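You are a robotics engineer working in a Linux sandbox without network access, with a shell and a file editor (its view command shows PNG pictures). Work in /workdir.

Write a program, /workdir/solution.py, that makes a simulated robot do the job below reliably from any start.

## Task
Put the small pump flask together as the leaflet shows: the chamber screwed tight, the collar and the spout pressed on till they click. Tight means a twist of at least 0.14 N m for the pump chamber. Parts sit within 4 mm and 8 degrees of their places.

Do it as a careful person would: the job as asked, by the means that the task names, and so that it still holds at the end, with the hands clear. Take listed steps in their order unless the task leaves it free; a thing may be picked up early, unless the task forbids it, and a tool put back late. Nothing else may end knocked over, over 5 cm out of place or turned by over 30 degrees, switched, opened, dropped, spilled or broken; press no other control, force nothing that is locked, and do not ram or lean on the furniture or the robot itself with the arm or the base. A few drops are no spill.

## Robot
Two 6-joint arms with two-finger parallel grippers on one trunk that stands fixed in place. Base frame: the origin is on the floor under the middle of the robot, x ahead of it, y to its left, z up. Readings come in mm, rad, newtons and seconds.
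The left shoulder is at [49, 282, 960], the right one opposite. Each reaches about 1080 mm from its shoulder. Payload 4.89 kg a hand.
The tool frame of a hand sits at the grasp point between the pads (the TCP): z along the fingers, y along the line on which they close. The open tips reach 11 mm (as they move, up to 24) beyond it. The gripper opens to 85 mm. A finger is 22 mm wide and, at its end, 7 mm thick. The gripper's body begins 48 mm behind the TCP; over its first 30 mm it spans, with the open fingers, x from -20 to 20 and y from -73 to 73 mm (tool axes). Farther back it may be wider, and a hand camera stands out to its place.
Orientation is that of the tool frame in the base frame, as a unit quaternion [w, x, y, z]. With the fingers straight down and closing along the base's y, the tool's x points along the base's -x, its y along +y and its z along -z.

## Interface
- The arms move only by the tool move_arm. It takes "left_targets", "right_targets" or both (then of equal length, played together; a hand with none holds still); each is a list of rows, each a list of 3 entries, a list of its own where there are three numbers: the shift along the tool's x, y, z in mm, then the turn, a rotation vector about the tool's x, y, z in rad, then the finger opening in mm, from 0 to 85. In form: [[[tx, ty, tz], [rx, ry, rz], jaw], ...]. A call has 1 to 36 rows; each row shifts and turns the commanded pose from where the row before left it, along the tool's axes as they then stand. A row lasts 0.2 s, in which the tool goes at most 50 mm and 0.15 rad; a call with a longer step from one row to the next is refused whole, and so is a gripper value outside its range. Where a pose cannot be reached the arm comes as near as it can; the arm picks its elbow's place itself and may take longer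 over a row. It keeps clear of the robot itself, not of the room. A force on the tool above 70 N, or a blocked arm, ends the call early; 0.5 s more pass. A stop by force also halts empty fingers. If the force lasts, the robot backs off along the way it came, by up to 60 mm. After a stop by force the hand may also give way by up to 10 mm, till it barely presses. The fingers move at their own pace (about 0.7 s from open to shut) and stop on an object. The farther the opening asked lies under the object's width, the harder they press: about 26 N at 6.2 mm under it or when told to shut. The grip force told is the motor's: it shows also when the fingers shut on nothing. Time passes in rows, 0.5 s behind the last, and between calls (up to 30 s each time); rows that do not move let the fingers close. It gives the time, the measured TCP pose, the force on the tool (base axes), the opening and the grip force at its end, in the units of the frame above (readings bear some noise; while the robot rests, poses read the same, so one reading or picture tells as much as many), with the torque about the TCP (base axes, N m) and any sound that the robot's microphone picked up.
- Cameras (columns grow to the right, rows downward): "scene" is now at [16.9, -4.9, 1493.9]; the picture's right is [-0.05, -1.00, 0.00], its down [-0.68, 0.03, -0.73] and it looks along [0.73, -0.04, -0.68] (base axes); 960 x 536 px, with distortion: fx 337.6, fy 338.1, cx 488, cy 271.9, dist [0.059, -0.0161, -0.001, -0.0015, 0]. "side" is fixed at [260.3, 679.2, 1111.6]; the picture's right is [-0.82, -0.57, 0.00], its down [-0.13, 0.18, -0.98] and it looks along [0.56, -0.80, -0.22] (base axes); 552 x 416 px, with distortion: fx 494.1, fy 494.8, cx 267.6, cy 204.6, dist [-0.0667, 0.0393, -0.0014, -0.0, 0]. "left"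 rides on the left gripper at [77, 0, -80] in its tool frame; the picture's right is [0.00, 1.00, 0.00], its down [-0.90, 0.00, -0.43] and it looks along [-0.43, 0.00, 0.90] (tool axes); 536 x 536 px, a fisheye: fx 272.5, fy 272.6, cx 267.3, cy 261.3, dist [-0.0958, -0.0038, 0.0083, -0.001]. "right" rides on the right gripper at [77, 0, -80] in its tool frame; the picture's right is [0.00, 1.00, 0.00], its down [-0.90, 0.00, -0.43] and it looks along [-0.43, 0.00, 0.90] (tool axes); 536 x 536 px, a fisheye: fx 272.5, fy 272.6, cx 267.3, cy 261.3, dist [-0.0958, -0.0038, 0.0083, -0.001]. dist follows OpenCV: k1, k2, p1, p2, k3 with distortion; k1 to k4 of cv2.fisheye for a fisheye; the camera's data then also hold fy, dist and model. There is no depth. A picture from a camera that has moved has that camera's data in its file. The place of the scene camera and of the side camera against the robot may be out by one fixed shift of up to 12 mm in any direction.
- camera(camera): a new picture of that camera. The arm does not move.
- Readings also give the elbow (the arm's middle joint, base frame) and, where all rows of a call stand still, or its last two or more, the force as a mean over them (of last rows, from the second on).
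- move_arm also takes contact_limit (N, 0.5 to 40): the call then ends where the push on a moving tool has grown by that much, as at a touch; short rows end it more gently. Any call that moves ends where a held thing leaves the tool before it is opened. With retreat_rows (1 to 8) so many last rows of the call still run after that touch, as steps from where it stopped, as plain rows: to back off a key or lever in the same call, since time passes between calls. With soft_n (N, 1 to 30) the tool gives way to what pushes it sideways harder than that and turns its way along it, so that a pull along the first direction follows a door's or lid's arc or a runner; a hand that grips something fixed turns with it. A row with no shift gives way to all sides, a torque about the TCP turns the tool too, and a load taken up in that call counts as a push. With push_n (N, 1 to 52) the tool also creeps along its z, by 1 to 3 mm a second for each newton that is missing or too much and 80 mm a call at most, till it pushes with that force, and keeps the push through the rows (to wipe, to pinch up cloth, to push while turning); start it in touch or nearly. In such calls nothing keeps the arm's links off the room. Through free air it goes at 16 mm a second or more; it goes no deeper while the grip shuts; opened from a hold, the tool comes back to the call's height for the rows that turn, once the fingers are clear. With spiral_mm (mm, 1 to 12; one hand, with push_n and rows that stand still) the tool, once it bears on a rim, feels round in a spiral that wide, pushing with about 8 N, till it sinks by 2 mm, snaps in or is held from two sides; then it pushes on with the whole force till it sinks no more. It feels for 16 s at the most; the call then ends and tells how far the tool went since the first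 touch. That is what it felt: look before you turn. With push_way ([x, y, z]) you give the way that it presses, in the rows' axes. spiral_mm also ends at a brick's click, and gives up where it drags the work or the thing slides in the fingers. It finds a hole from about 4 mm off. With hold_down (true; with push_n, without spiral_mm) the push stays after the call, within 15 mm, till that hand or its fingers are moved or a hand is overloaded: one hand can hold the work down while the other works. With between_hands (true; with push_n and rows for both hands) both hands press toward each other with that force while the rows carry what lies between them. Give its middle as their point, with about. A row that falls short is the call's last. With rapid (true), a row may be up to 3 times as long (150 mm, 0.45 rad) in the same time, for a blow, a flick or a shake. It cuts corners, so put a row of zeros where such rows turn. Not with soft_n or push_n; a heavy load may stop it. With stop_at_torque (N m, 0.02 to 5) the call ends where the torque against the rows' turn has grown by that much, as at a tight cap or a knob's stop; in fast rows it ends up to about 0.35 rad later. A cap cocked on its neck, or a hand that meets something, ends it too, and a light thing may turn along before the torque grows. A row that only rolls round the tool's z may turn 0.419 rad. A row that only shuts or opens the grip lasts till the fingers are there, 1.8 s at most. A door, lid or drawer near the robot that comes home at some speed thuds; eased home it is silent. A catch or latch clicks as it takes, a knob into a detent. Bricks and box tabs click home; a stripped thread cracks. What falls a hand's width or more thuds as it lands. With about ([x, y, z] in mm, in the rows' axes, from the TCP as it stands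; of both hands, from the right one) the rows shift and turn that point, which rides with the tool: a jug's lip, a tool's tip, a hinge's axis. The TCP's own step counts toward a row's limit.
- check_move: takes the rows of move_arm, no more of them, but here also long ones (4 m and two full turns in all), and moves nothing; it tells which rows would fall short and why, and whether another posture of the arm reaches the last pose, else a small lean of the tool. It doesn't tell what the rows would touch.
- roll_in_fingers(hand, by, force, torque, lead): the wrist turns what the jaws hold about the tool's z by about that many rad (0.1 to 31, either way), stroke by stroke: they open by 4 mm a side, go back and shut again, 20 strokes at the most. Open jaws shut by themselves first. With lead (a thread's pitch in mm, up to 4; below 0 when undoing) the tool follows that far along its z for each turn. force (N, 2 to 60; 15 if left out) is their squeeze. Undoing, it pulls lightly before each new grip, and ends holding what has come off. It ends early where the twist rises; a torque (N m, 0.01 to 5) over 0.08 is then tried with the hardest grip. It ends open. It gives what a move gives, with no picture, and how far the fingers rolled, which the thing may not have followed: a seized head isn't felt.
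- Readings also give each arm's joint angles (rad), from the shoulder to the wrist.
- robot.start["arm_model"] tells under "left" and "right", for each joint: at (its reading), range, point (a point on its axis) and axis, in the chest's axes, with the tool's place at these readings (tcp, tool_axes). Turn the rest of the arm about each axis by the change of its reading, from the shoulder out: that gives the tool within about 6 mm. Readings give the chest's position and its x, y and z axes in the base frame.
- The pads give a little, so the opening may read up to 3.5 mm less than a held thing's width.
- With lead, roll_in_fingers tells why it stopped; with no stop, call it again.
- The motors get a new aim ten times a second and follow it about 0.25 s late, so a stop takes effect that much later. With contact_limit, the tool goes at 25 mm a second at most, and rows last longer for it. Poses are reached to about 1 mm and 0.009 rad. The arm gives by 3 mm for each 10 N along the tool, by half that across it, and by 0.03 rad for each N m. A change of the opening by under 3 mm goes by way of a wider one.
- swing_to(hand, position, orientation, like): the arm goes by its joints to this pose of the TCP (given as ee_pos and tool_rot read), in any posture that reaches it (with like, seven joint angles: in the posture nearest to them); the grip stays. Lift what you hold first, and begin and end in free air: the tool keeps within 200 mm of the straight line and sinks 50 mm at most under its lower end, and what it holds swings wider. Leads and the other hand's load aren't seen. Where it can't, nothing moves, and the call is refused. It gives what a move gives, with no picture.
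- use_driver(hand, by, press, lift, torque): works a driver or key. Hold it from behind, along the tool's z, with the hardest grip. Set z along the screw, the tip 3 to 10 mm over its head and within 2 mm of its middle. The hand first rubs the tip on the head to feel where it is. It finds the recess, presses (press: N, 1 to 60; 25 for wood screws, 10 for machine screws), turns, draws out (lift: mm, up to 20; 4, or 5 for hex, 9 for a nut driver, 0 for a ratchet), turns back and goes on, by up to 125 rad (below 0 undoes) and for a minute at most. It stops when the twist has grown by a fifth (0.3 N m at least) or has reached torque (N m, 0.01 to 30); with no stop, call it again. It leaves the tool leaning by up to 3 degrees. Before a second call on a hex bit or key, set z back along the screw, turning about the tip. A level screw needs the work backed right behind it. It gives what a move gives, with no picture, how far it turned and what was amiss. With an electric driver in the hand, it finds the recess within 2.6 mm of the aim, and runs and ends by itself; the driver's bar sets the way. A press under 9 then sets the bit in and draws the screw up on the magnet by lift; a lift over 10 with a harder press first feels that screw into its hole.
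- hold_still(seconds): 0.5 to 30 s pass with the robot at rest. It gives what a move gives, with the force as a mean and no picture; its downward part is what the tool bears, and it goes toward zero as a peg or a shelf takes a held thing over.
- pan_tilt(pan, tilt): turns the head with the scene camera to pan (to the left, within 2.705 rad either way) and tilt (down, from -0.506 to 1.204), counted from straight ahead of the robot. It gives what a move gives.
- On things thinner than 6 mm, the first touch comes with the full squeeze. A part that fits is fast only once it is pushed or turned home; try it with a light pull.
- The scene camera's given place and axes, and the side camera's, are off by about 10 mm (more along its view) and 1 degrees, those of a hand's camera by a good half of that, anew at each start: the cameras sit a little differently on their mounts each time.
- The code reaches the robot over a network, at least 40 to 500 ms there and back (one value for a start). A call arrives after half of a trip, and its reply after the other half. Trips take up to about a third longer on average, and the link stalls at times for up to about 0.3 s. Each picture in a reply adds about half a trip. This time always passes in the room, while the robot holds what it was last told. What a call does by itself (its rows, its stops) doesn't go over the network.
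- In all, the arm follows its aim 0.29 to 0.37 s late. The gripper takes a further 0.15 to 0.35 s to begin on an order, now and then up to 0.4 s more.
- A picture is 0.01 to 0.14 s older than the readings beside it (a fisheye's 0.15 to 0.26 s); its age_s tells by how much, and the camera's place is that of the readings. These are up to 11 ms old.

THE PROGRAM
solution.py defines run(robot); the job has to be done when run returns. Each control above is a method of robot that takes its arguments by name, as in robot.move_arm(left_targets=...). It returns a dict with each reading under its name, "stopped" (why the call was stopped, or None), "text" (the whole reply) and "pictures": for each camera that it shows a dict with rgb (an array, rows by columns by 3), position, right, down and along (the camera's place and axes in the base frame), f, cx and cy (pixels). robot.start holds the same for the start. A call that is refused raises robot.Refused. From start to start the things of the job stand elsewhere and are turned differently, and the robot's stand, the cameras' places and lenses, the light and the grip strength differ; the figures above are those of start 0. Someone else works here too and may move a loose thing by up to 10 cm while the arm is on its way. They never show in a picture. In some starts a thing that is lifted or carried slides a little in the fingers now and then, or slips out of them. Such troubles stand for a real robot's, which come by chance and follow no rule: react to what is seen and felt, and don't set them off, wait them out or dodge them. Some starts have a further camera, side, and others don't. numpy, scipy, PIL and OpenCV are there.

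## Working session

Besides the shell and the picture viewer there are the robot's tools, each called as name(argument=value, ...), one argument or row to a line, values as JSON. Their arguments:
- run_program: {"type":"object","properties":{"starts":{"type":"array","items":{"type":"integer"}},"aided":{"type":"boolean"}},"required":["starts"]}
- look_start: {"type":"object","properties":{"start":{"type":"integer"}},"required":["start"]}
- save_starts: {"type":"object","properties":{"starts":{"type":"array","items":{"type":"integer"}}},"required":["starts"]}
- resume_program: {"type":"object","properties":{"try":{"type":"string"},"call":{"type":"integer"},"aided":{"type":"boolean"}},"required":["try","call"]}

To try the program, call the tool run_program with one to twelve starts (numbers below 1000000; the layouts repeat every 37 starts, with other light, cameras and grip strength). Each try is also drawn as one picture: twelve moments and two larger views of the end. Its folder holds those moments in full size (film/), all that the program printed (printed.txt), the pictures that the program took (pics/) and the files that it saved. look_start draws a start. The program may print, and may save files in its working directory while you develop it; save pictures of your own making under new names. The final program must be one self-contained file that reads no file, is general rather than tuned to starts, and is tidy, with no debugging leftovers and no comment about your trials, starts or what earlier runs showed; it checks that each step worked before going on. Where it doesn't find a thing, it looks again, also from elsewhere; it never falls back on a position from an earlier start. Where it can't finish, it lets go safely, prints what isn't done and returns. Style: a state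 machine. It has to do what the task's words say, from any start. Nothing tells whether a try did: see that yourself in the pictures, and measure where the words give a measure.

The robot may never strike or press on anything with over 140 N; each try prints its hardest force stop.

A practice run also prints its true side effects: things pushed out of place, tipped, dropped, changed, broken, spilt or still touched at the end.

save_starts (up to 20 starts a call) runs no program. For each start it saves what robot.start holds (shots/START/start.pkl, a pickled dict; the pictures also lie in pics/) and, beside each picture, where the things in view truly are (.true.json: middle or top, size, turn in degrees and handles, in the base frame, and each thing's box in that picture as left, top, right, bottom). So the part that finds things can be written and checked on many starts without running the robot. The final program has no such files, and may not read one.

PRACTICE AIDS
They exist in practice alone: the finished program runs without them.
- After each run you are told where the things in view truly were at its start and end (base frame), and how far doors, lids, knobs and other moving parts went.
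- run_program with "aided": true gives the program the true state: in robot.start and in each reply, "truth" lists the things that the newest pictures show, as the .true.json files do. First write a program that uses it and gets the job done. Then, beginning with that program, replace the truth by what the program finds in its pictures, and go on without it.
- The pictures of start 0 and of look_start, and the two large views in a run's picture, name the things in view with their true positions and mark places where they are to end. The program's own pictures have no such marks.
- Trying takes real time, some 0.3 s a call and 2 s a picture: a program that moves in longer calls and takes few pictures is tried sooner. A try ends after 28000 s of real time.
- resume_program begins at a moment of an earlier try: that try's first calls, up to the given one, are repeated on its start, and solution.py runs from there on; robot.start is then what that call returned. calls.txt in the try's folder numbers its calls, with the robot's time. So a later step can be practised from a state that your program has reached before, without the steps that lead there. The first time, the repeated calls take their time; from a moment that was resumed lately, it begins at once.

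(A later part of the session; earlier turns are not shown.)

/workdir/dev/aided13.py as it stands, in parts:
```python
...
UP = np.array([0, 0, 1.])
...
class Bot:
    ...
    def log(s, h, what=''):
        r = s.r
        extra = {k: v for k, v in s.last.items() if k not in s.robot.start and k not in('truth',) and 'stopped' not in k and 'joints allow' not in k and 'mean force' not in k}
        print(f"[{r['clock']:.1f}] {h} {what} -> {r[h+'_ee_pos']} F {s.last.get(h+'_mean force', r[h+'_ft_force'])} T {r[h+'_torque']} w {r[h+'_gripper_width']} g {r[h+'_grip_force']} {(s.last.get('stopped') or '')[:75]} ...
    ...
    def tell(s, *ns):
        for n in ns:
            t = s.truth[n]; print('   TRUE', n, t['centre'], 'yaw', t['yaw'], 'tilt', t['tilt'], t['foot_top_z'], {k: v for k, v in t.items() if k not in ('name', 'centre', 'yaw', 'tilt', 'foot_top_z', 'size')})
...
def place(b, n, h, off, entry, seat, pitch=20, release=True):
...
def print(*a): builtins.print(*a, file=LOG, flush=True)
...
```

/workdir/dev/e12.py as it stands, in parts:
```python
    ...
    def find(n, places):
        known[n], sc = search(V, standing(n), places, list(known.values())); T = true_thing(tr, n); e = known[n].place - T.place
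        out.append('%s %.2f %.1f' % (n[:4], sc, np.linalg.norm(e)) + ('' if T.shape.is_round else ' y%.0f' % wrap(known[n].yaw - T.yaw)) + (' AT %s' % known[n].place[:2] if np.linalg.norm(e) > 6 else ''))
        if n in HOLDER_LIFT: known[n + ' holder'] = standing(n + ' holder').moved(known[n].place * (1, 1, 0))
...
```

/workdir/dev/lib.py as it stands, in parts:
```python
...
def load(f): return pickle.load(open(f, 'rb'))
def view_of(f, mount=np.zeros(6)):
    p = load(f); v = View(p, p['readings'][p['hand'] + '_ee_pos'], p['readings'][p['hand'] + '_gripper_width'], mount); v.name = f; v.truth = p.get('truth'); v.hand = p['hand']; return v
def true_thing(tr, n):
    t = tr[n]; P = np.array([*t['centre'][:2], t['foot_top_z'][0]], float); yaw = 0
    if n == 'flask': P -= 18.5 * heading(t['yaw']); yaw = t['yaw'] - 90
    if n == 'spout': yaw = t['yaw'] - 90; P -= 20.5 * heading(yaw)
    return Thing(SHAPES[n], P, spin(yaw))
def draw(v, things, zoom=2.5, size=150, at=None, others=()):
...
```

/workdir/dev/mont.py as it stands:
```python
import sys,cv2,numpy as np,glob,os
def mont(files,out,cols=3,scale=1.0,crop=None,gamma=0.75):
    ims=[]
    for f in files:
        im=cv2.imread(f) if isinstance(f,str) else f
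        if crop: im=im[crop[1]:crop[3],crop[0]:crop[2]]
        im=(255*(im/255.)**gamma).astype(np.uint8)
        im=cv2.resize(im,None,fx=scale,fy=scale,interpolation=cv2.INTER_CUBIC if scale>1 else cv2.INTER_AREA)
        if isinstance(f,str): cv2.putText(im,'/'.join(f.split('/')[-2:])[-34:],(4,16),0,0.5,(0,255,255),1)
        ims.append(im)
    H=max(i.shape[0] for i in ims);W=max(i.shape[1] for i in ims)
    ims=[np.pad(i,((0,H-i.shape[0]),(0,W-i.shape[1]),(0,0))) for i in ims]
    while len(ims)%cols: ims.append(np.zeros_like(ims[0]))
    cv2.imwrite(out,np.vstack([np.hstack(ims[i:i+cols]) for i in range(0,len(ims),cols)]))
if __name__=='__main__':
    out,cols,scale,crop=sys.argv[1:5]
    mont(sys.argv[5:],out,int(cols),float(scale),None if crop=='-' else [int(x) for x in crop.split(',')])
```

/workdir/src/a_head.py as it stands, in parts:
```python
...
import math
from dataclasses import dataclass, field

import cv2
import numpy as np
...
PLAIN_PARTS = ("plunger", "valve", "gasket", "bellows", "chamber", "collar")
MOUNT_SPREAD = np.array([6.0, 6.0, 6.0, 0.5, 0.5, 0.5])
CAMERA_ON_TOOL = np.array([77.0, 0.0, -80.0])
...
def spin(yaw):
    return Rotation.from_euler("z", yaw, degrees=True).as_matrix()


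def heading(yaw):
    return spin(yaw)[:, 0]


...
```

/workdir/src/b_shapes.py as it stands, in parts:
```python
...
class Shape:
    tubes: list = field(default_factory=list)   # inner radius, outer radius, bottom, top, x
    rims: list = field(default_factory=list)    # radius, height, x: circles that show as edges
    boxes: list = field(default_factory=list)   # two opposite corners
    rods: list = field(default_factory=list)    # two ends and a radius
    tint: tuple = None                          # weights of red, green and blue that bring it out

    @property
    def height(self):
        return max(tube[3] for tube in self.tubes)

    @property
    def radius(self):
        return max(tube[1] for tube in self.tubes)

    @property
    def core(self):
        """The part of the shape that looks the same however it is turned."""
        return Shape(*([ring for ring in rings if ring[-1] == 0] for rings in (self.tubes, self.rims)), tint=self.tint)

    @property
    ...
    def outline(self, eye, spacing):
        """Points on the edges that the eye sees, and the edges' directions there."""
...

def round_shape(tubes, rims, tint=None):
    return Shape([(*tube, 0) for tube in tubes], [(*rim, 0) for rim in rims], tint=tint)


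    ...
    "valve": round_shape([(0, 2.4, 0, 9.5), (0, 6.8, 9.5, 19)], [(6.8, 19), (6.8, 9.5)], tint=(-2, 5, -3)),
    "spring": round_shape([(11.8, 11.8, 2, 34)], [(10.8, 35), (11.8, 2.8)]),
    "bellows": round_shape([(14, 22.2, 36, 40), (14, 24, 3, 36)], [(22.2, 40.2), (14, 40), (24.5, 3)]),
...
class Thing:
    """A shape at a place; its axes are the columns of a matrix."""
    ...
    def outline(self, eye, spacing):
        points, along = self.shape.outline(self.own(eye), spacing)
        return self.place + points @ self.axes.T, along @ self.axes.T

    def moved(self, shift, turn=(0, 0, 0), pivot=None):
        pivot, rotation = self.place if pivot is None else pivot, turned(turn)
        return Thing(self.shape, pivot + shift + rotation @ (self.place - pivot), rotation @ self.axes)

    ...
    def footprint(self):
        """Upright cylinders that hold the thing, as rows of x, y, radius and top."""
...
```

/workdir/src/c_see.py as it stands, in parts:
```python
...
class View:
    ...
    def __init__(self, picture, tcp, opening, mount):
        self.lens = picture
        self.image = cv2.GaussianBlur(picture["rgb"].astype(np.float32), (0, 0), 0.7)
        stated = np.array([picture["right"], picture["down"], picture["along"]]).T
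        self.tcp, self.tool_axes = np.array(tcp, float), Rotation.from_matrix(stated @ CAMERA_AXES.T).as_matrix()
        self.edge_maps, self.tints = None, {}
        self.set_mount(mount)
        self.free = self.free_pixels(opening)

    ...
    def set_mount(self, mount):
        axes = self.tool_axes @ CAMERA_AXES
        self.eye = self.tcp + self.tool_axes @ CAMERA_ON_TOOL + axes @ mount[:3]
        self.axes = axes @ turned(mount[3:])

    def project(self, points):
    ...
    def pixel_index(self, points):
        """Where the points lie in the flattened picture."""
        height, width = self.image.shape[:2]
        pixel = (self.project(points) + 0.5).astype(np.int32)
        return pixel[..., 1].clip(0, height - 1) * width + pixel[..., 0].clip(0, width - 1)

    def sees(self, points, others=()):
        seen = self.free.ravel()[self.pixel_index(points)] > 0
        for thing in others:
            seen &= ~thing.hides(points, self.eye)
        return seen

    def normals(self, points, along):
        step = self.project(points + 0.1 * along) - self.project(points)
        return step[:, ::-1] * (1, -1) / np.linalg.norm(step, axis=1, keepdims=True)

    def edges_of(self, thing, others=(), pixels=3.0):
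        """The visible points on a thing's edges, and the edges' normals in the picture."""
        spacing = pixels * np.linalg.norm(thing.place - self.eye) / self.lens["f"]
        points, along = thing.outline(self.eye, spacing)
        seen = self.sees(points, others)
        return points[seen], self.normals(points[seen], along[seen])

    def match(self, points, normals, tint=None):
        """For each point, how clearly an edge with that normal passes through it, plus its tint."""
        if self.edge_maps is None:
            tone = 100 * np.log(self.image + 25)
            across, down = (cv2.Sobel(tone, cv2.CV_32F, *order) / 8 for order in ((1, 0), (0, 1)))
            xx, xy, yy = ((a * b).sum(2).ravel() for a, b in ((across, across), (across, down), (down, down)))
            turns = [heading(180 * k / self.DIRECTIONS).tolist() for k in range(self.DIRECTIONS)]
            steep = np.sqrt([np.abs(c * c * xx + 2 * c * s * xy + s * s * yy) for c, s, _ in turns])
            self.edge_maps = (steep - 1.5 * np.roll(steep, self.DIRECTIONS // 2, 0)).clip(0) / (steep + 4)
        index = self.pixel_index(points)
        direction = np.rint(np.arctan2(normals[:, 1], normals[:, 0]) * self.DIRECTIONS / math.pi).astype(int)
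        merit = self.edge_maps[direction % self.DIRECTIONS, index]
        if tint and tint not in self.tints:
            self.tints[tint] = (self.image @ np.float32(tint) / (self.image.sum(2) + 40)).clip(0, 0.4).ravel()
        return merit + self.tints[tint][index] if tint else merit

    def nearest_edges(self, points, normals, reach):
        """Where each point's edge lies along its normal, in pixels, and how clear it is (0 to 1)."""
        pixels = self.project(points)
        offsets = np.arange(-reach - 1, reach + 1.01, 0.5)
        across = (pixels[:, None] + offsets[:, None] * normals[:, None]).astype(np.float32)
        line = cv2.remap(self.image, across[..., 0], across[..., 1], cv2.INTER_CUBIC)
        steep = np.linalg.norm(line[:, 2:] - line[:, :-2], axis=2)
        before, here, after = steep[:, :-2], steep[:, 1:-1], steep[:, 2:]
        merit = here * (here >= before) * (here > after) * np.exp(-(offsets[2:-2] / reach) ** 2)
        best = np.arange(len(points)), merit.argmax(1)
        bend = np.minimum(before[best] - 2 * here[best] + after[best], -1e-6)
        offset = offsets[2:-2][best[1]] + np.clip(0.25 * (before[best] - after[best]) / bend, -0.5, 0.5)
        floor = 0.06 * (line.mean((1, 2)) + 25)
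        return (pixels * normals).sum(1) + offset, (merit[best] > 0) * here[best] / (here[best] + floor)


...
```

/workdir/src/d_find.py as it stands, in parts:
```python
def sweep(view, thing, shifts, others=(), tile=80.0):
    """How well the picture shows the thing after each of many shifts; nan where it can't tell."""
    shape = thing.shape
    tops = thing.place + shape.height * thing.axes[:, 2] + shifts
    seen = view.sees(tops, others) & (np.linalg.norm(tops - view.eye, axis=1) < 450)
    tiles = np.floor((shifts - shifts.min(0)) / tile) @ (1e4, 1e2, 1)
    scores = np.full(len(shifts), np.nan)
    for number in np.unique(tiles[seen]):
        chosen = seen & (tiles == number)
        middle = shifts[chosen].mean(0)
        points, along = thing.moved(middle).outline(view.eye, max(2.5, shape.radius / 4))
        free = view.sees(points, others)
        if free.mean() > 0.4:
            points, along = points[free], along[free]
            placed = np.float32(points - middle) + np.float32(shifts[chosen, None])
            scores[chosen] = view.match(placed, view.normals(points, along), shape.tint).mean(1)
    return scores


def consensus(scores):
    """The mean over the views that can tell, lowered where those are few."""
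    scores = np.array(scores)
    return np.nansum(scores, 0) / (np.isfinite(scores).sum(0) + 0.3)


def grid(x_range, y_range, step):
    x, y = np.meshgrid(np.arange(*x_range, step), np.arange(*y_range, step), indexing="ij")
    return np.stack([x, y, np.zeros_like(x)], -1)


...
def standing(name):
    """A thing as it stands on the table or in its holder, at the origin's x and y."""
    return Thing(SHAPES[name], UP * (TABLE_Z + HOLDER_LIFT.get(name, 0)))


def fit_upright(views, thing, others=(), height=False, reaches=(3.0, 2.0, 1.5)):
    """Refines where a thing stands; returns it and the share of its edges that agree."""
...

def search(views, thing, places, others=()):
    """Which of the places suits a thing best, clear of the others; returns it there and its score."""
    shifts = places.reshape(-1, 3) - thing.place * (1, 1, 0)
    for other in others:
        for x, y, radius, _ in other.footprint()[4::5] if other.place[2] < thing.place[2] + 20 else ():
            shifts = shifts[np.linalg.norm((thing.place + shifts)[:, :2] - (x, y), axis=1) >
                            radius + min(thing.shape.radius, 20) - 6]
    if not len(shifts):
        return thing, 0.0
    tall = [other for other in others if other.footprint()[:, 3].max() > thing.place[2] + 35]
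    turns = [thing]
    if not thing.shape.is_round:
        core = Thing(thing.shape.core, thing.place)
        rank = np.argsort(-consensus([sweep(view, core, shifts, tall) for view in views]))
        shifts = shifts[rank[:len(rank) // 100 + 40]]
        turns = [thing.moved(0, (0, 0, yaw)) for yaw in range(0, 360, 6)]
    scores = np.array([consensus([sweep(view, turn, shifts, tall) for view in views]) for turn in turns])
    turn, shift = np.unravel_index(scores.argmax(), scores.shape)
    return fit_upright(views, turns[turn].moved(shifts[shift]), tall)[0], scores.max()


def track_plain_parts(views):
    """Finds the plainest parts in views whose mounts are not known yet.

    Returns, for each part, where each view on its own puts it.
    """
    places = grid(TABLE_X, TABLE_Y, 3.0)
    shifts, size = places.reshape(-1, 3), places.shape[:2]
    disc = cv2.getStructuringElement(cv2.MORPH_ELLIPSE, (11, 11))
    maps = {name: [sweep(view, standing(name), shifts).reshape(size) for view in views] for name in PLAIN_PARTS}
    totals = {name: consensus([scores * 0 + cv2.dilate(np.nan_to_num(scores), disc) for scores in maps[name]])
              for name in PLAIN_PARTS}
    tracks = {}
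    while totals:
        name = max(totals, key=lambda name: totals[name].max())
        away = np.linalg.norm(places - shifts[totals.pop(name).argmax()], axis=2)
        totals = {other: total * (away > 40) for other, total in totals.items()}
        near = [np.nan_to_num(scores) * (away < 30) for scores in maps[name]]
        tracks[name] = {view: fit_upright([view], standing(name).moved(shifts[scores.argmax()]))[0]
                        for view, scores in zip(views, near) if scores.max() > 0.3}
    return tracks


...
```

```bash
cd /workdir; export OMP_NUM_THREADS=1; python - <<'E'
s=open('src/b_shapes.py').read()
s=s.replace('''    tint: tuple = None                          # weights of red, green and blue that bring it out
''','''    tint: tuple = None                          # weights of red, green and blue that bring it out
    halo: float = 0.0                           # radius of a ring of bare table that must lie round it
''')
s=s.replace('''def round_shape(tubes, rims, tint=None):
    return Shape([(*tube, 0) for tube in tubes], [(*rim, 0) for rim in rims], tint=tint)''','''def round_shape(tubes, rims, **looks):
    return Shape([(*tube, 0) for tube in tubes], [(*rim, 0) for rim in rims], **looks)''')
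s=s.replace("[(10.8, 35), (11.8, 2.8)]),","[(10.8, 35), (11.8, 2.8)], halo=27),")
s=s.replace('''        return Shape(*([ring for ring in rings if ring[-1] == 0] for rings in (self.tubes, self.rims)), tint=self.tint)
''','''        return Shape(*([ring for ring in rings if ring[-1] == 0] for rings in (self.tubes, self.rims)))
''')
open('src/b_shapes.py','w').write(s)

s=open('src/c_see.py').read()
old=s[s.index('    def match(self'):s.index('    def nearest_edges')]
s=s.replace(old,'''    @cached_property
    def edge_maps(self):
        """For each direction of the normal, how clear an edge each pixel shows (0 to 1)."""
        tone = 100 * np.log(self.image + 25)
        across, down = (cv2.Sobel(tone, cv2.CV_32F, *order) / 8 for order in ((1, 0), (0, 1)))
        xx, xy, yy = ((a * b).sum(2).ravel() for a, b in ((across, across), (across, down), (down, down)))
        turns = [heading(180 * k / self.DIRECTIONS).tolist() for k in range(self.DIRECTIONS)]
        steep = np.sqrt([np.abs(c * c * xx + 2 * c * s * xy + s * s * yy) for c, s, _ in turns])
        return (steep - 1.5 * np.roll(steep, self.DIRECTIONS // 2, 0)).clip(0) / (steep + 4)

    @cached_property
    def clutter(self):
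        return cv2.blur(self.edge_maps.max(0).reshape(self.free.shape), (7, 7)).ravel()

    def match(self, points, normals, tint=None):
        """For each point, how clearly an edge with that normal passes through it, plus its tint."""
        index = self.pixel_index(points)
        direction = np.rint(np.arctan2(normals[:, 1], normals[:, 0]) * self.DIRECTIONS / math.pi).astype(int)
        merit = self.edge_maps[direction % self.DIRECTIONS, index]
        if tint and tint not in self.tints:
            self.tints[tint] = (self.image @ np.float32(tint) / (self.image.sum(2) + 40)).clip(0, 0.4).ravel()
        return merit + self.tints[tint][index] if tint else merit

''')
s=s.replace("self.edge_maps, self.tints = None, {}","self.tints = {}")
open('src/c_see.py','w').write(s)

s=open('src/a_head.py').read()
s=s.replace("from dataclasses import dataclass, field\n","from dataclasses import dataclass, field\nfrom functools import cached_property\n")
open('src/a_head.py','w').write(s)

s=open('src/d_find.py').read()
old=s[s.index('def sweep'):s.index('def consensus')]
s=s.replace(old,'''def sweep(view, thing, shifts, others=(), tile=80.0):
    """How well the picture shows the thing after each of many shifts; nan where it can't tell."""
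    shape = thing.shape
    tops = thing.place + shape.height * thing.axes[:, 2] + shifts
    seen = view.sees(tops, others) & (np.linalg.norm(tops - view.eye, axis=1) < 450)
    tiles = np.floor((shifts - shifts.min(0)) / tile) @ (1e4, 1e2, 1)
    scores = np.full(len(shifts), np.nan)
    for number in np.unique(tiles[seen]):
        chosen = seen & (tiles == number)
        sample = thing.moved(shifts[chosen].mean(0))
        rest = np.float32(thing.place + shifts[chosen] - sample.place)[:, None]
        points, along = sample.outline(view.eye, max(2.5, shape.radius / 4))
        free = view.sees(points, others)
        if free.mean() < 0.4:
            continue
        points, along = points[free], along[free]
        scores[chosen] = view.match(np.float32(points) + rest, view.normals(points, along), shape.tint).mean(1)
        if shape.halo:
            ring = sample.place + [shape.halo * heading(yaw) for yaw in range(0, 360, 24)]
            clutter = view.clutter[view.pixel_index(np.float32(ring) + rest)]
            scores[chosen] -= np.median(clutter, axis=1)
    return scores


''')
old=s[s.index('def search'):s.index('def track_plain')]
s=s.replace(old,'''def best_turn(views, thing, others):
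    """Turns a thing about its upright axis to where what sticks out from it shows best."""
    shape, core = thing.shape, Thing(thing.shape.core, thing.place)
    rings = ([ring for ring in rings if ring[-1] != 0] for rings in (shape.tubes, shape.rims))
    limbs = Thing(Shape(*rings, shape.boxes, shape.rods), thing.place)

    def score(yaw):
        sightings = [(view, view.edges_of(limbs.moved(0, (0, 0, yaw)), [core, *others])) for view in views]
        merits = np.concatenate([view.match(*edges) for view, edges in sightings])
        return merits.sum() / (len(merits) + 20)

    yaw = max(range(0, 360, 3), key=score)
    return Thing(shape, thing.place, spin(yaw)), score(yaw)


def search(views, thing, places, others=()):
    """Which of the places suits a thing best, clear of the others; returns it there and its score."""
    shifts = places.reshape(-1, 3) - thing.place * (1, 1, 0)
    for other in others:
        for x, y, radius, _ in other.footprint()[4::5] if other.place[2] < thing.place[2] + 20 else ():
            shifts = shifts[np.linalg.norm((thing.place + shifts)[:, :2] - (x, y), axis=1) >
                            radius + min(thing.shape.radius, 20) - 6]
    if not len(shifts):
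        return thing, 0.0
    tall = [other for other in others if other.footprint()[:, 3].max() > thing.place[2] + 35]
    core = thing if thing.shape.is_round else Thing(thing.shape.core, thing.place)
    scores = consensus([sweep(view, core, shifts, tall) for view in views])
    if core is thing:
        return fit_upright(views, thing.moved(shifts[scores.argmax()]), tall)[0], scores.max()
    finds = []
    while scores.max() > 0 and (not finds or len(finds) < 8 and scores.max() > 0.7 * finds[0][2]):
        best = scores.argmax()
        found, score = best_turn(views, thing.moved(shifts[best]), tall)
        finds.append((found, (score + scores[best]) / 2, scores[best]))
        scores[np.linalg.norm(shifts - shifts[best], axis=1) < 10] = 0
    found, score, _ = max(finds, key=lambda find: find[1], default=(thing, 0.0, 0.0))
    return fit_upright(views, found, tall)[0], score


''')
open('src/d_find.py','w').write(s)
E
(python dev/e12.py 0 1 2 3 4 5 > /tmp/o1 2>&1 & python dev/e12.py 6 7 8 9 10 12 > /tmp/o2 2>&1; wait); cat /tmp/o1 /tmp/o2 | grep -v r-f
```

```text
0 flas 0.46 1.0 y-1 | plun 0.81 1.9 | valv 0.69 0.4 | gask 0.63 0.9 | bell 0.58 1.3 | cham 0.50 1.2 | coll 0.43 2.0 | siph 0.42 2.3 | spou 0.43 0.9 y0 | spri 0.13 0.1 11s 7s 27s
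1 flas 0.45 1.1 y1 | plun 0.82 1.5 | valv 0.60 1.3 | gask 0.67 0.4 | bell 0.55 1.3 | cham 0.50 1.5 | coll 0.53 0.7 | siph 0.37 1.1 | spou 0.46 0.5 y-0 | spri 0.07 0.2 11s 6s 17s
2 flas 0.46 1.3 y-2 | plun 0.80 0.9 | valv 0.67 1.8 | gask 0.56 1.2 | bell 0.54 1.6 | coll 0.45 1.5 | cham 0.53 0.5 | siph 0.41 1.5 | spou 0.43 0.4 y-1 | spri 0.06 472.2 AT [1003.56  205.21] 11s 7s 22s
3 flas 0.49 0.6 y-1 | valv 0.77 1.0 | plun 0.79 0.7 | gask 0.67 0.4 | cham 0.53 0.6 | coll 0.56 2.0 | bell 0.60 0.9 | siph 0.43 3.0 | spou 0.42 0.5 y-1 | spri 0.01 215.8 AT [877.43  21.28] 12s 8s 16s
4 flas 0.38 0.5 y-0 | valv 0.72 0.7 | plun 0.74 1.3 | gask 0.68 0.2 | coll 0.59 1.0 | bell 0.51 0.5 | cham 0.39 0.8 | siph 0.40 1.5 | spou 0.33 242.5 y27 AT [935.88   1.26] | spri 0.03 252.4 AT [939.3   32.65] 11s 7s 30s
5 flas 0.45 0.6 y-0 | plun 0.79 1.7 | gask 0.67 1.1 | valv 0.60 1.6 | bell 0.52 1.7 | coll 0.45 1.2 | cham 0.54 0.8 | siph 0.40 0.7 | spou 0.45 0.6 y0 | spri 0.12 1.2 11s 7s 21s
6 flas 0.47 1.6 y2 | plun 0.81 0.5 | gask 0.57 0.7 | valv 0.54 0.5 | bell 0.52 0.9 | cham 0.53 0.6 | coll 0.50 1.0 | siph 0.33 1.9 | spou 0.42 0.9 y-0 | spri 0.21 0.9 11s 7s 29s
7 flas 0.44 0.1 y0 | plun 0.79 0.4 | valv 0.69 0.6 | gask 0.70 0.6 | coll 0.56 0.7 | bell 0.57 0.6 | cham 0.53 0.2 | siph 0.37 1.2 | spou 0.36 0.4 y-0 | spri 0.02 217.0 AT [657.03  95.68] 11s 6s 20s
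8 flas 0.44 0.2 y0 | plun 0.87 0.8 | valv 0.67 0.7 | gask 0.66 0.2 | bell 0.57 1.2 | cham 0.53 0.3 | coll 0.44 0.4 | siph 0.31 1.1 | spou 0.45 0.3 y0 | spri 0.06 1.0 11s 6s 40s
9 flas 0.49 0.4 y-0 | plun 0.81 1.1 | valv 0.66 0.8 | gask 0.68 0.3 | bell 0.55 0.8 | cham 0.53 1.0 | coll 0.53 1.5 | siph 0.46 1.1 | spou 0.43 0.8 y-0 | spri 0.01 104.8 AT [ 656.57 -181.78] 11s 7s 27s
10 flas 0.48 0.4 y-0 | plun 0.81 0.5 | gask 0.66 0.8 | valv 0.68 0.2 | bell 0.60 0.7 | coll 0.50 0.2 | cham 0.53 0.1 | siph 0.47 0.9 | spou 0.44 0.7 y0 | spri 0.14 1.0 10s 6s 20s
12 flas 0.40 0.6 y0 | plun 0.84 0.4 | gask 0.71 0.5 | valv 0.76 0.9 | bell 0.57 1.3 | coll 0.47 1.8 | cham 0.50 1.0 | siph 0.38 0.8 | spou 0.43 0.7 y1 | spri 0.06 250.9 AT [942.82  29.39] 10s 7s 20s
```

```bash
cd /workdir; export OMP_NUM_THREADS=1; cat > dev/e16.py <<'E'
from lib import *
M = pickle.load(open('dev/mounts.pkl', 'rb'))
ims=[]
for s in (3,7,4):
    V=[view_of(f'runs/012_start{s}/{k:02d}_survey.pkl') for k in (1,3,4,5)]
    for v in V: v.set_mount(M[s,v.hand])
    t=true_thing(V[-1].truth,'spring')
    row=[]
    for v in V:
        row.append(draw(v,[t],zoom=3,size=80))
        c=v.project(t.place+UP*20); x0,y0=(c-40).astype(int)
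        e=np.pad(v.edge_maps.max(0).reshape(536,536),50)[y0+50:y0+130,x0+50:x0+130]
        row.append(cv2.resize(np.dstack([(e*255).astype(np.uint8)]*3),(240,240),interpolation=cv2.INTER_NEAREST))
    ims.append(np.hstack(row))
cv2.imwrite('v/a.png',np.vstack(ims))
E
python dev/e16.py && echo ok
```

```text
ok
```

View /workdir/v/a.png

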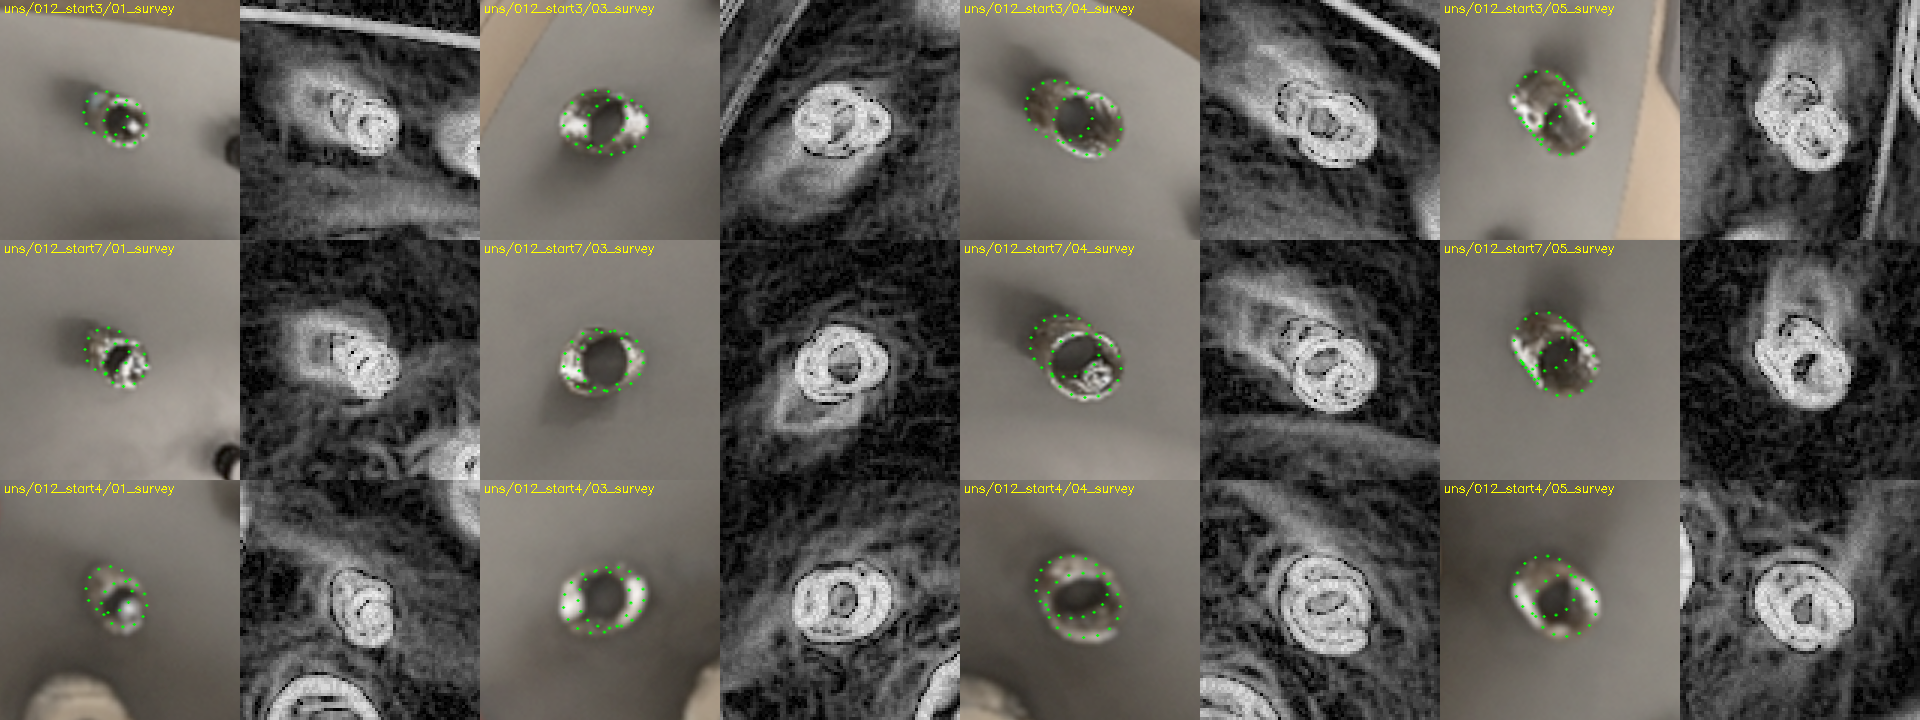

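```bash
cd /workdir; export OMP_NUM_THREADS=1; cat > dev/e17.py <<'E'
from lib import *
M = pickle.load(open('dev/mounts.pkl', 'rb'))
def sweep3(view, thing, shifts, others=(), tile=80.0):
    shape = thing.shape
    tops = thing.place + shape.height * thing.axes[:, 2] + shifts
    seen = view.sees(tops, others) & (np.linalg.norm(tops - view.eye, axis=1) < 450)
    tiles = np.floor((shifts - shifts.min(0)) / tile) @ (1e4, 1e2, 1)
    scores = np.full((3,len(shifts)), np.nan)
    for number in np.unique(tiles[seen]):
        chosen = seen & (tiles == number)
        sample = thing.moved(shifts[chosen].mean(0))
        rest = np.float32(thing.place + shifts[chosen] - sample.place)[:, None]
        points, along = sample.outline(view.eye, max(2.5, shape.radius / 4))
        free = view.sees(points, others)
        if free.mean() < 0.4: continue
        points, along = points[free], along[free]
        scores[0,chosen] = view.match(np.float32(points) + rest, view.normals(points, along), shape.tint).mean(1)
        scores[1,chosen] = view.clutter[view.pixel_index(np.float32(points[::3]) + rest)].mean(1)
        ring = sample.place + UP*shape.height/2+ [(shape.radius+16) * heading(yaw) for yaw in range(0, 360, 24)]
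        scores[2,chosen] = np.median(view.clutter[view.pixel_index(np.float32(ring) + rest)], axis=1)
    return scores
for s in map(int,sys.argv[1:]):
    V=[view_of(f'runs/012_start{s}/{k:02d}_survey.pkl') for k in (1,3,4,5,6,8,9,10)]
    for v in V: v.set_mount(M[s,v.hand])
    tr=V[-1].truth; T={n:true_thing(tr,n) for n in SHAPES if n in tr}
    for n in HOLDER_LIFT: T[n+' holder']=standing(n + ' holder').moved(T[n].place * (1, 1, 0))
    R={}
    for n in ('spring','spout','siphon','collar'):
        thing=standing(n); thing=Thing(thing.shape.core,thing.place) if n=='spout' else thing
        others=[t for k,t in T.items() if not k.startswith(n)]
        shifts=grid(TABLE_X,TABLE_Y,2.5).reshape(-1,3)
        for other in others:
            for x, y, radius, _ in other.footprint()[4::5]:
                shifts = shifts[np.linalg.norm(shifts[:, :2] - (x, y), axis=1) > radius + min(thing.shape.radius, 20) - 6]
        tall = [other for other in others if other.footprint()[:, 3].max() > thing.place[2] + 35]
        R[n]=(np.linalg.norm(shifts[:,:2]-T[n].place[:2],axis=1),np.float16([sweep3(v,thing,shifts,tall) for v in V]),shifts)
    pickle.dump(R,open(f'/tmp/sw{s}.pkl','wb'))
E
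(python dev/e17.py 1 2 3 4 & python dev/e17.py 5 6 7 8; wait)
cat > dev/e18.py <<'E'
import pickle,numpy as np
np.set_printoptions(precision=2, suppress=True, linewidth=200)
R=[pickle.load(open(f'/tmp/sw{s}.pkl','rb')) for s in range(1,9)]
for n in R[0]:
  for a,b,c in [(0,0,.3),(0,0,1),(.5,.5,.3),(.5,.5,1),(1,1,1),(0,.5,1),(.5,1,1),(0.25,.5,1)]:
    t=[];f=[]
    for r in R:
        d,S,sh=r[n]; S=np.float32(S); x=S[:,0]+a*S[:,1]-b*S[:,2]; x=np.nansum(x,0)/(np.isfinite(x).sum(0)+c)
        t.append(x[d<4].max()); f.append(x[d>(25 if n!='spout' else 60)].max())
    t,f=np.array(t),np.array(f); print(n,a,b,c,'true',t,'false',f,'ratio min %.2f mean %.2f'%((t/f).min(),(t/f).mean()))
E
python dev/e18.py
```

```text
spring 0 0 0.3 true [0.28 0.34 0.27 0.31 0.32 0.37 0.24 0.33] false [0.27 0.25 0.24 0.24 0.23 0.33 0.27 0.35] ratio min 0.90 mean 1.14
spring 0 0 1 true [0.25 0.29 0.24 0.28 0.28 0.33 0.22 0.3 ] false [0.22 0.22 0.2  0.19 0.19 0.22 0.22 0.23] ratio min 0.98 mean 1.31
spring 0.5 0.5 0.3 true [0.46 0.51 0.44 0.47 0.5  0.56 0.43 0.5 ] false [0.32 0.31 0.31 0.31 0.31 0.4  0.33 0.43] ratio min 1.16 mean 1.44
spring 0.5 0.5 1 true [0.42 0.44 0.4  0.42 0.45 0.5  0.38 0.45] false [0.29 0.27 0.26 0.27 0.28 0.26 0.3  0.28] ratio min 1.28 mean 1.57
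spring 1 1 1 true [0.58 0.58 0.55 0.56 0.62 0.67 0.55 0.61] false [0.42 0.39 0.35 0.41 0.42 0.37 0.4  0.4 ] ratio min 1.37 mean 1.50
spring 0 0.5 1 true [0.16 0.18 0.13 0.14 0.19 0.25 0.13 0.18] false [0.07 0.1  0.07 0.07 0.07 0.13 0.07 0.14] ratio min 1.28 mean 1.98
spring 0.5 1 1 true [0.32 0.33 0.29 0.28 0.36 0.42 0.29 0.34] false [0.2  0.18 0.15 0.2  0.21 0.19 0.18 0.2 ] ratio min 1.42 mean 1.76
spring 0.25 0.5 1 true [0.29 0.31 0.26 0.28 0.32 0.37 0.26 0.32] false [0.18 0.16 0.16 0.17 0.18 0.19 0.18 0.21] ratio min 1.39 mean 1.69
spout 0 0 0.3 true [0.4  0.37 0.38 0.28 0.4  0.41 0.38 0.37] false [0.27 0.31 0.25 0.26 0.27 0.31 0.25 0.31] ratio min 1.09 mean 1.35
spout 0 0 1 true [0.36 0.34 0.35 0.25 0.37 0.37 0.35 0.34] false [0.21 0.26 0.19 0.2  0.22 0.21 0.2  0.23] ratio min 1.29 mean 1.61
spout 0.5 0.5 0.3 true [0.52 0.5  0.48 0.34 0.55 0.54 0.49 0.51] false [0.38 0.39 0.34 0.29 0.42 0.37 0.38 0.36] ratio min 1.18 mean 1.34
spout 0.5 0.5 1 true [0.47 0.46 0.44 0.31 0.51 0.49 0.44 0.46] false [0.34 0.34 0.31 0.23 0.37 0.31 0.34 0.28] ratio min 1.29 mean 1.43
spout 1 1 1 true [0.59 0.58 0.53 0.38 0.65 0.61 0.56 0.58] false [0.49 0.49 0.42 0.34 0.53 0.46 0.49 0.39] ratio min 1.14 mean 1.25
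spout 0 0.5 1 true [0.21 0.19 0.19 0.06 0.23 0.21 0.2  0.2 ] false [0.1  0.11 0.07 0.08 0.12 0.11 0.11 0.1 ] ratio min 0.73 mean 1.87
spout 0.5 1 1 true [0.32 0.31 0.28 0.13 0.37 0.33 0.3  0.32] false [0.25 0.26 0.18 0.14 0.28 0.23 0.25 0.17] ratio min 0.94 mean 1.35
spout 0.25 0.5 1 true [0.34 0.33 0.31 0.18 0.37 0.35 0.32 0.33] false [0.22 0.22 0.18 0.13 0.25 0.2  0.23 0.17] ratio min 1.36 mean 1.59
siphon 0 0 0.3 true [0.4  0.39 0.44 0.43 0.4  0.33 0.42 0.32] false [0.19 0.19 0.2  0.2  0.22 0.21 0.21 0.21] ratio min 1.53 mean 1.93
siphon 0 0 1 true [0.35 0.32 0.34 0.38 0.35 0.26 0.35 0.25] false [0.16 0.15 0.17 0.15 0.17 0.16 0.16 0.16] ratio min 1.53 mean 2.04
siphon 0.5 0.5 0.3 true [0.5  0.51 0.57 0.52 0.51 0.45 0.51 0.38] false [0.27 0.25 0.27 0.28 0.3  0.31 0.29 0.29] ratio min 1.31 mean 1.76
siphon 0.5 0.5 1 true [0.44 0.42 0.44 0.46 0.45 0.35 0.42 0.29] false [0.23 0.21 0.2  0.22 0.23 0.24 0.22 0.23] ratio min 1.25 mean 1.84
siphon 1 1 1 true [0.54 0.53 0.54 0.53 0.56 0.44 0.49 0.34] false [0.34 0.29 0.29 0.31 0.31 0.33 0.29 0.32] ratio min 1.04 mean 1.60
siphon 0 0.5 1 true [0.2  0.2  0.23 0.21 0.2  0.15 0.19 0.09] false [0.09 0.08 0.08 0.08 0.1  0.11 0.1  0.1 ] ratio min 0.97 mean 2.03
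siphon 0.5 1 1 true [0.29 0.3  0.33 0.28 0.31 0.24 0.26 0.14] false [0.17 0.13 0.14 0.15 0.16 0.18 0.16 0.16] ratio min 0.86 mean 1.74
siphon 0.25 0.5 1 true [0.32 0.31 0.33 0.33 0.33 0.25 0.3  0.19] false [0.15 0.14 0.14 0.15 0.16 0.17 0.16 0.16] ratio min 1.21 mean 1.94
collar 0 0 0.3 true [0.51 0.47 0.56 0.59 0.47 0.51 0.56 0.43] false [0.3  0.28 0.29 0.31 0.28 0.29 0.3  0.33] ratio min 1.28 mean 1.72
collar 0 0 1 true [0.44 0.39 0.48 0.5  0.39 0.44 0.46 0.35] false [0.23 0.21 0.22 0.21 0.22 0.22 0.23 0.25] ratio min 1.38 mean 1.93
collar 0.5 0.5 0.3 true [0.62 0.57 0.68 0.72 0.59 0.62 0.69 0.52] false [0.42 0.41 0.4  0.46 0.4  0.41 0.41 0.43] ratio min 1.19 mean 1.50
collar 0.5 0.5 1 true [0.54 0.47 0.59 0.62 0.49 0.53 0.57 0.43] false [0.32 0.32 0.3  0.32 0.31 0.31 0.31 0.33] ratio min 1.28 mean 1.67
collar 1 1 1 true [0.63 0.55 0.69 0.74 0.59 0.63 0.67 0.5 ] false [0.42 0.42 0.4  0.43 0.4  0.41 0.4  0.41] ratio min 1.21 mean 1.52
collar 0 0.5 1 true [0.33 0.26 0.37 0.37 0.3  0.32 0.36 0.24] false [0.16 0.13 0.12 0.17 0.14 0.14 0.14 0.14] ratio min 1.69 mean 2.23
collar 0.5 1 1 true [0.43 0.34 0.47 0.48 0.4  0.42 0.46 0.31] false [0.26 0.23 0.21 0.27 0.24 0.24 0.22 0.22] ratio min 1.42 mean 1.76
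collar 0.25 0.5 1 true [0.43 0.37 0.48 0.49 0.39 0.43 0.46 0.33] false [0.24 0.22 0.21 0.24 0.22 0.23 0.23 0.24] ratio min 1.40 mean 1.85
```

```bash
cd /workdir; export OMP_NUM_THREADS=1; python - <<'E'
s=open('src/b_shapes.py').read()
s=s.replace('''    halo: float = 0.0                           # radius of a ring of bare table that must lie round it
''','')
s=s.replace(", halo=27)",")").replace("def round_shape(tubes, rims, **looks):","def round_shape(tubes, rims, tint=None):").replace("for rim in rims], **looks)","for rim in rims], tint=tint)")
open('src/b_shapes.py','w').write(s)
s=open('src/d_find.py').read()
old=s[s.index('def sweep'):s.index('def grid')]
s=s.replace(old,'''def sweep(view, thing, shifts, others=(), tile=80.0):
    """How well the picture shows the thing after each of many shifts; nan where it can't tell.

    Its edges count for it, and clutter round about counts against it.
    """
    shape = thing.shape
    tops = thing.place + shape.height * thing.axes[:, 2] + shifts
    seen = view.sees(tops, others) & (np.linalg.norm(tops - view.eye, axis=1) < 450)
    tiles = np.floor((shifts - shifts.min(0)) / tile) @ (1e4, 1e2, 1)
    ring = shape.height / 2 * thing.axes[:, 2] + (shape.radius + 16) * HALO
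    scores = np.full(len(shifts), np.nan)
    for number in np.unique(tiles[seen]):
        chosen = seen & (tiles == number)
        sample = thing.moved(shifts[chosen].mean(0))
        rest = np.float32(thing.place + shifts[chosen] - sample.place)[:, None]
        points, along = sample.outline(view.eye, max(2.5, shape.radius / 4))
        free = view.sees(points, others)
        if free.mean() > 0.4:
            points, along = points[free], along[free]
            on, off = (view.clutter[view.pixel_index(np.float32(spots) + rest)]
                       for spots in (points[::3], sample.place + ring))
            edges = view.match(np.float32(points) + rest, view.normals(points, along), shape.tint)
            scores[chosen] = edges.mean(1) + on.mean(1) / 4 - np.median(off, axis=1) / 2
    return scores


def consensus(scores):
    """The mean over the views that can tell, lowered where those are few."""
    scores = np.array(scores)
    return np.nansum(scores, 0) / (np.isfinite(scores).sum(0) + len(scores) / 8)


''')
s=s.replace("scores.max() > 0.3}","scores.max() > 0.25}")
s=s.replace('''    yaw = max(range(0, 360, 3), key=score)
    return Thing(shape, thing.place, spin(yaw)), score(yaw)
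''','''    return Thing(shape, thing.place, spin(max(range(0, 360, 3), key=score)))
''')
old=s[s.index('    finds = []'):s.index('def track_plain')]
s=s.replace(old,'''    finds, least = [(thing, 0.0)], max(0.7 * scores.max(), 0.05)
    while scores.max() > least and len(finds) < 8:
        shift = shifts[scores.argmax()]
        scores[np.linalg.norm(shifts - shift, axis=1) < 10] = 0
        found = fit_upright(views, best_turn(views, thing.moved(shift), tall), tall)[0]
        finds.append((found, consensus([sweep(view, found, np.zeros((1, 3)), tall) for view in views])[0]))
    return max(finds, key=lambda find: find[1])


''')
open('src/d_find.py','w').write(s)
s=open('src/a_head.py').read()
s=s.replace("MOUNT_SPREAD =","HALO = np.array([(math.cos(angle), math.sin(angle), 0) for angle in np.radians(range(0, 360, 24))])\nMOUNT_SPREAD =")
open('src/a_head.py','w').write(s)
E
(python dev/e12.py 0 1 2 3 4 5 > /tmp/o1 2>&1 & python dev/e12.py 6 7 8 9 10 12 > /tmp/o2 2>&1; wait); cat /tmp/o1 /tmp/o2 | grep -v r-f;  cat /tmp/o1 /tmp/o2 | grep r-f | grep -o '\] 0\.[0-9]*' | tr '\n' ' '
```

```text
0 flas 0.35 1.0 y-1 | plun 0.77 1.9 | gask 0.62 0.9 | valv 0.54 0.4 | bell 0.52 1.3 | coll 0.37 2.0 | cham 0.38 1.2 | siph 0.33 2.4 | spou 0.45 0.9 y0 | spri 0.29 0.1 15s 7s 33s
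1 flas 0.33 1.2 y1 | plun 0.76 1.4 | gask 0.65 0.4 | valv 0.52 1.2 | bell 0.51 1.3 | cham 0.45 1.7 | coll 0.45 0.7 | siph 0.29 1.0 | spou 0.44 0.5 y-0 | spri 0.30 0.2 16s 7s 17s
2 flas 0.33 0.4 y-1 | plun 0.75 0.9 | gask 0.53 1.0 | valv 0.53 1.3 | bell 0.48 1.7 | cham 0.46 0.6 | coll 0.35 1.5 | siph 0.33 1.5 | spou 0.42 0.6 y-1 | spri 0.31 0.5 14s 6s 17s
3 flas 0.39 0.6 y-1 | plun 0.72 0.7 | valv 0.59 1.1 | gask 0.65 0.4 | coll 0.48 2.0 | cham 0.43 0.7 | bell 0.49 0.9 | siph 0.32 2.9 | spou 0.38 0.5 y-1 | spri 0.26 0.9 18s 8s 27s
4 flas 0.33 0.5 y-0 | plun 0.67 1.3 | gask 0.65 0.3 | valv 0.54 0.6 | coll 0.50 1.0 | bell 0.44 0.6 | cham 0.30 0.8 | siph 0.31 1.6 | spou 0.26 40.1 y-178 AT [688.61  -6.27] | spri 0.28 0.9 18s 9s 32s
5 flas 0.38 1.2 y-1 | plun 0.74 1.7 | gask 0.63 1.3 | bell 0.45 1.6 | valv 0.41 1.3 | coll 0.38 1.3 | cham 0.40 1.4 | siph 0.33 0.7 | spou 0.48 0.4 y0 | spri 0.33 1.2 19s 9s 40s
6 flas 0.35 1.6 y-1 | plun 0.74 0.5 | gask 0.57 0.7 | valv 0.45 0.5 | bell 0.47 0.9 | cham 0.44 0.5 | coll 0.41 1.0 | siph 0.24 1.9 | spou 0.39 0.9 y-0 | spri 0.37 1.0 15s 7s 22s
7 flas 0.38 0.1 y0 | plun 0.70 0.5 | gask 0.68 0.6 | valv 0.53 0.6 | bell 0.49 0.6 | coll 0.45 0.7 | cham 0.42 0.2 | siph 0.27 1.2 | spou 0.34 0.4 y-0 | spri 0.24 1.3 15s 7s 27s
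8 flas 0.37 0.2 y0 | plun 0.80 0.9 | gask 0.63 0.2 | valv 0.52 0.6 | bell 0.47 1.2 | cham 0.44 0.3 | coll 0.35 0.4 | siph 0.18 1.2 | spou 0.44 0.3 y0 | spri 0.32 1.1 14s 7s 33s
9 flas 0.36 0.4 y-0 | plun 0.75 1.1 | gask 0.66 0.3 | valv 0.52 0.8 | bell 0.49 0.7 | cham 0.47 1.0 | coll 0.47 1.5 | siph 0.40 1.1 | spou 0.42 0.9 y-0 | spri 0.25 1.3 18s 9s 39s
10 flas 0.42 0.5 y-0 | plun 0.73 0.5 | gask 0.63 0.8 | valv 0.52 0.2 | bell 0.52 0.7 | coll 0.44 0.2 | cham 0.43 0.0 | siph 0.41 1.0 | spou 0.41 0.7 y0 | spri 0.34 1.0 16s 8s 33s
12 flas 0.36 0.6 y0 | plun 0.73 0.4 | gask 0.68 0.5 | valv 0.60 0.9 | bell 0.49 1.3 | coll 0.41 1.8 | cham 0.42 1.0 | siph 0.28 0.8 | spou 0.43 0.8 y1 | spri 0.27 1.3 17s 9s 26s
] 0.54 ] 0.57 ] 0.56 ] 0.58 ] 0.66 ] 0.52 ] 0.65 ] 0.62 ] 0.62 ] 0.54 ] 0.60 ] 0.57 ] 0.61 ] 0.60 ] 0.66 ] 0.63 ] 0.60 ] 0.62 ] 0.61 ] 0.59 ] 0.65 ] 0.61 ] 0.65 ] 0.54 
```

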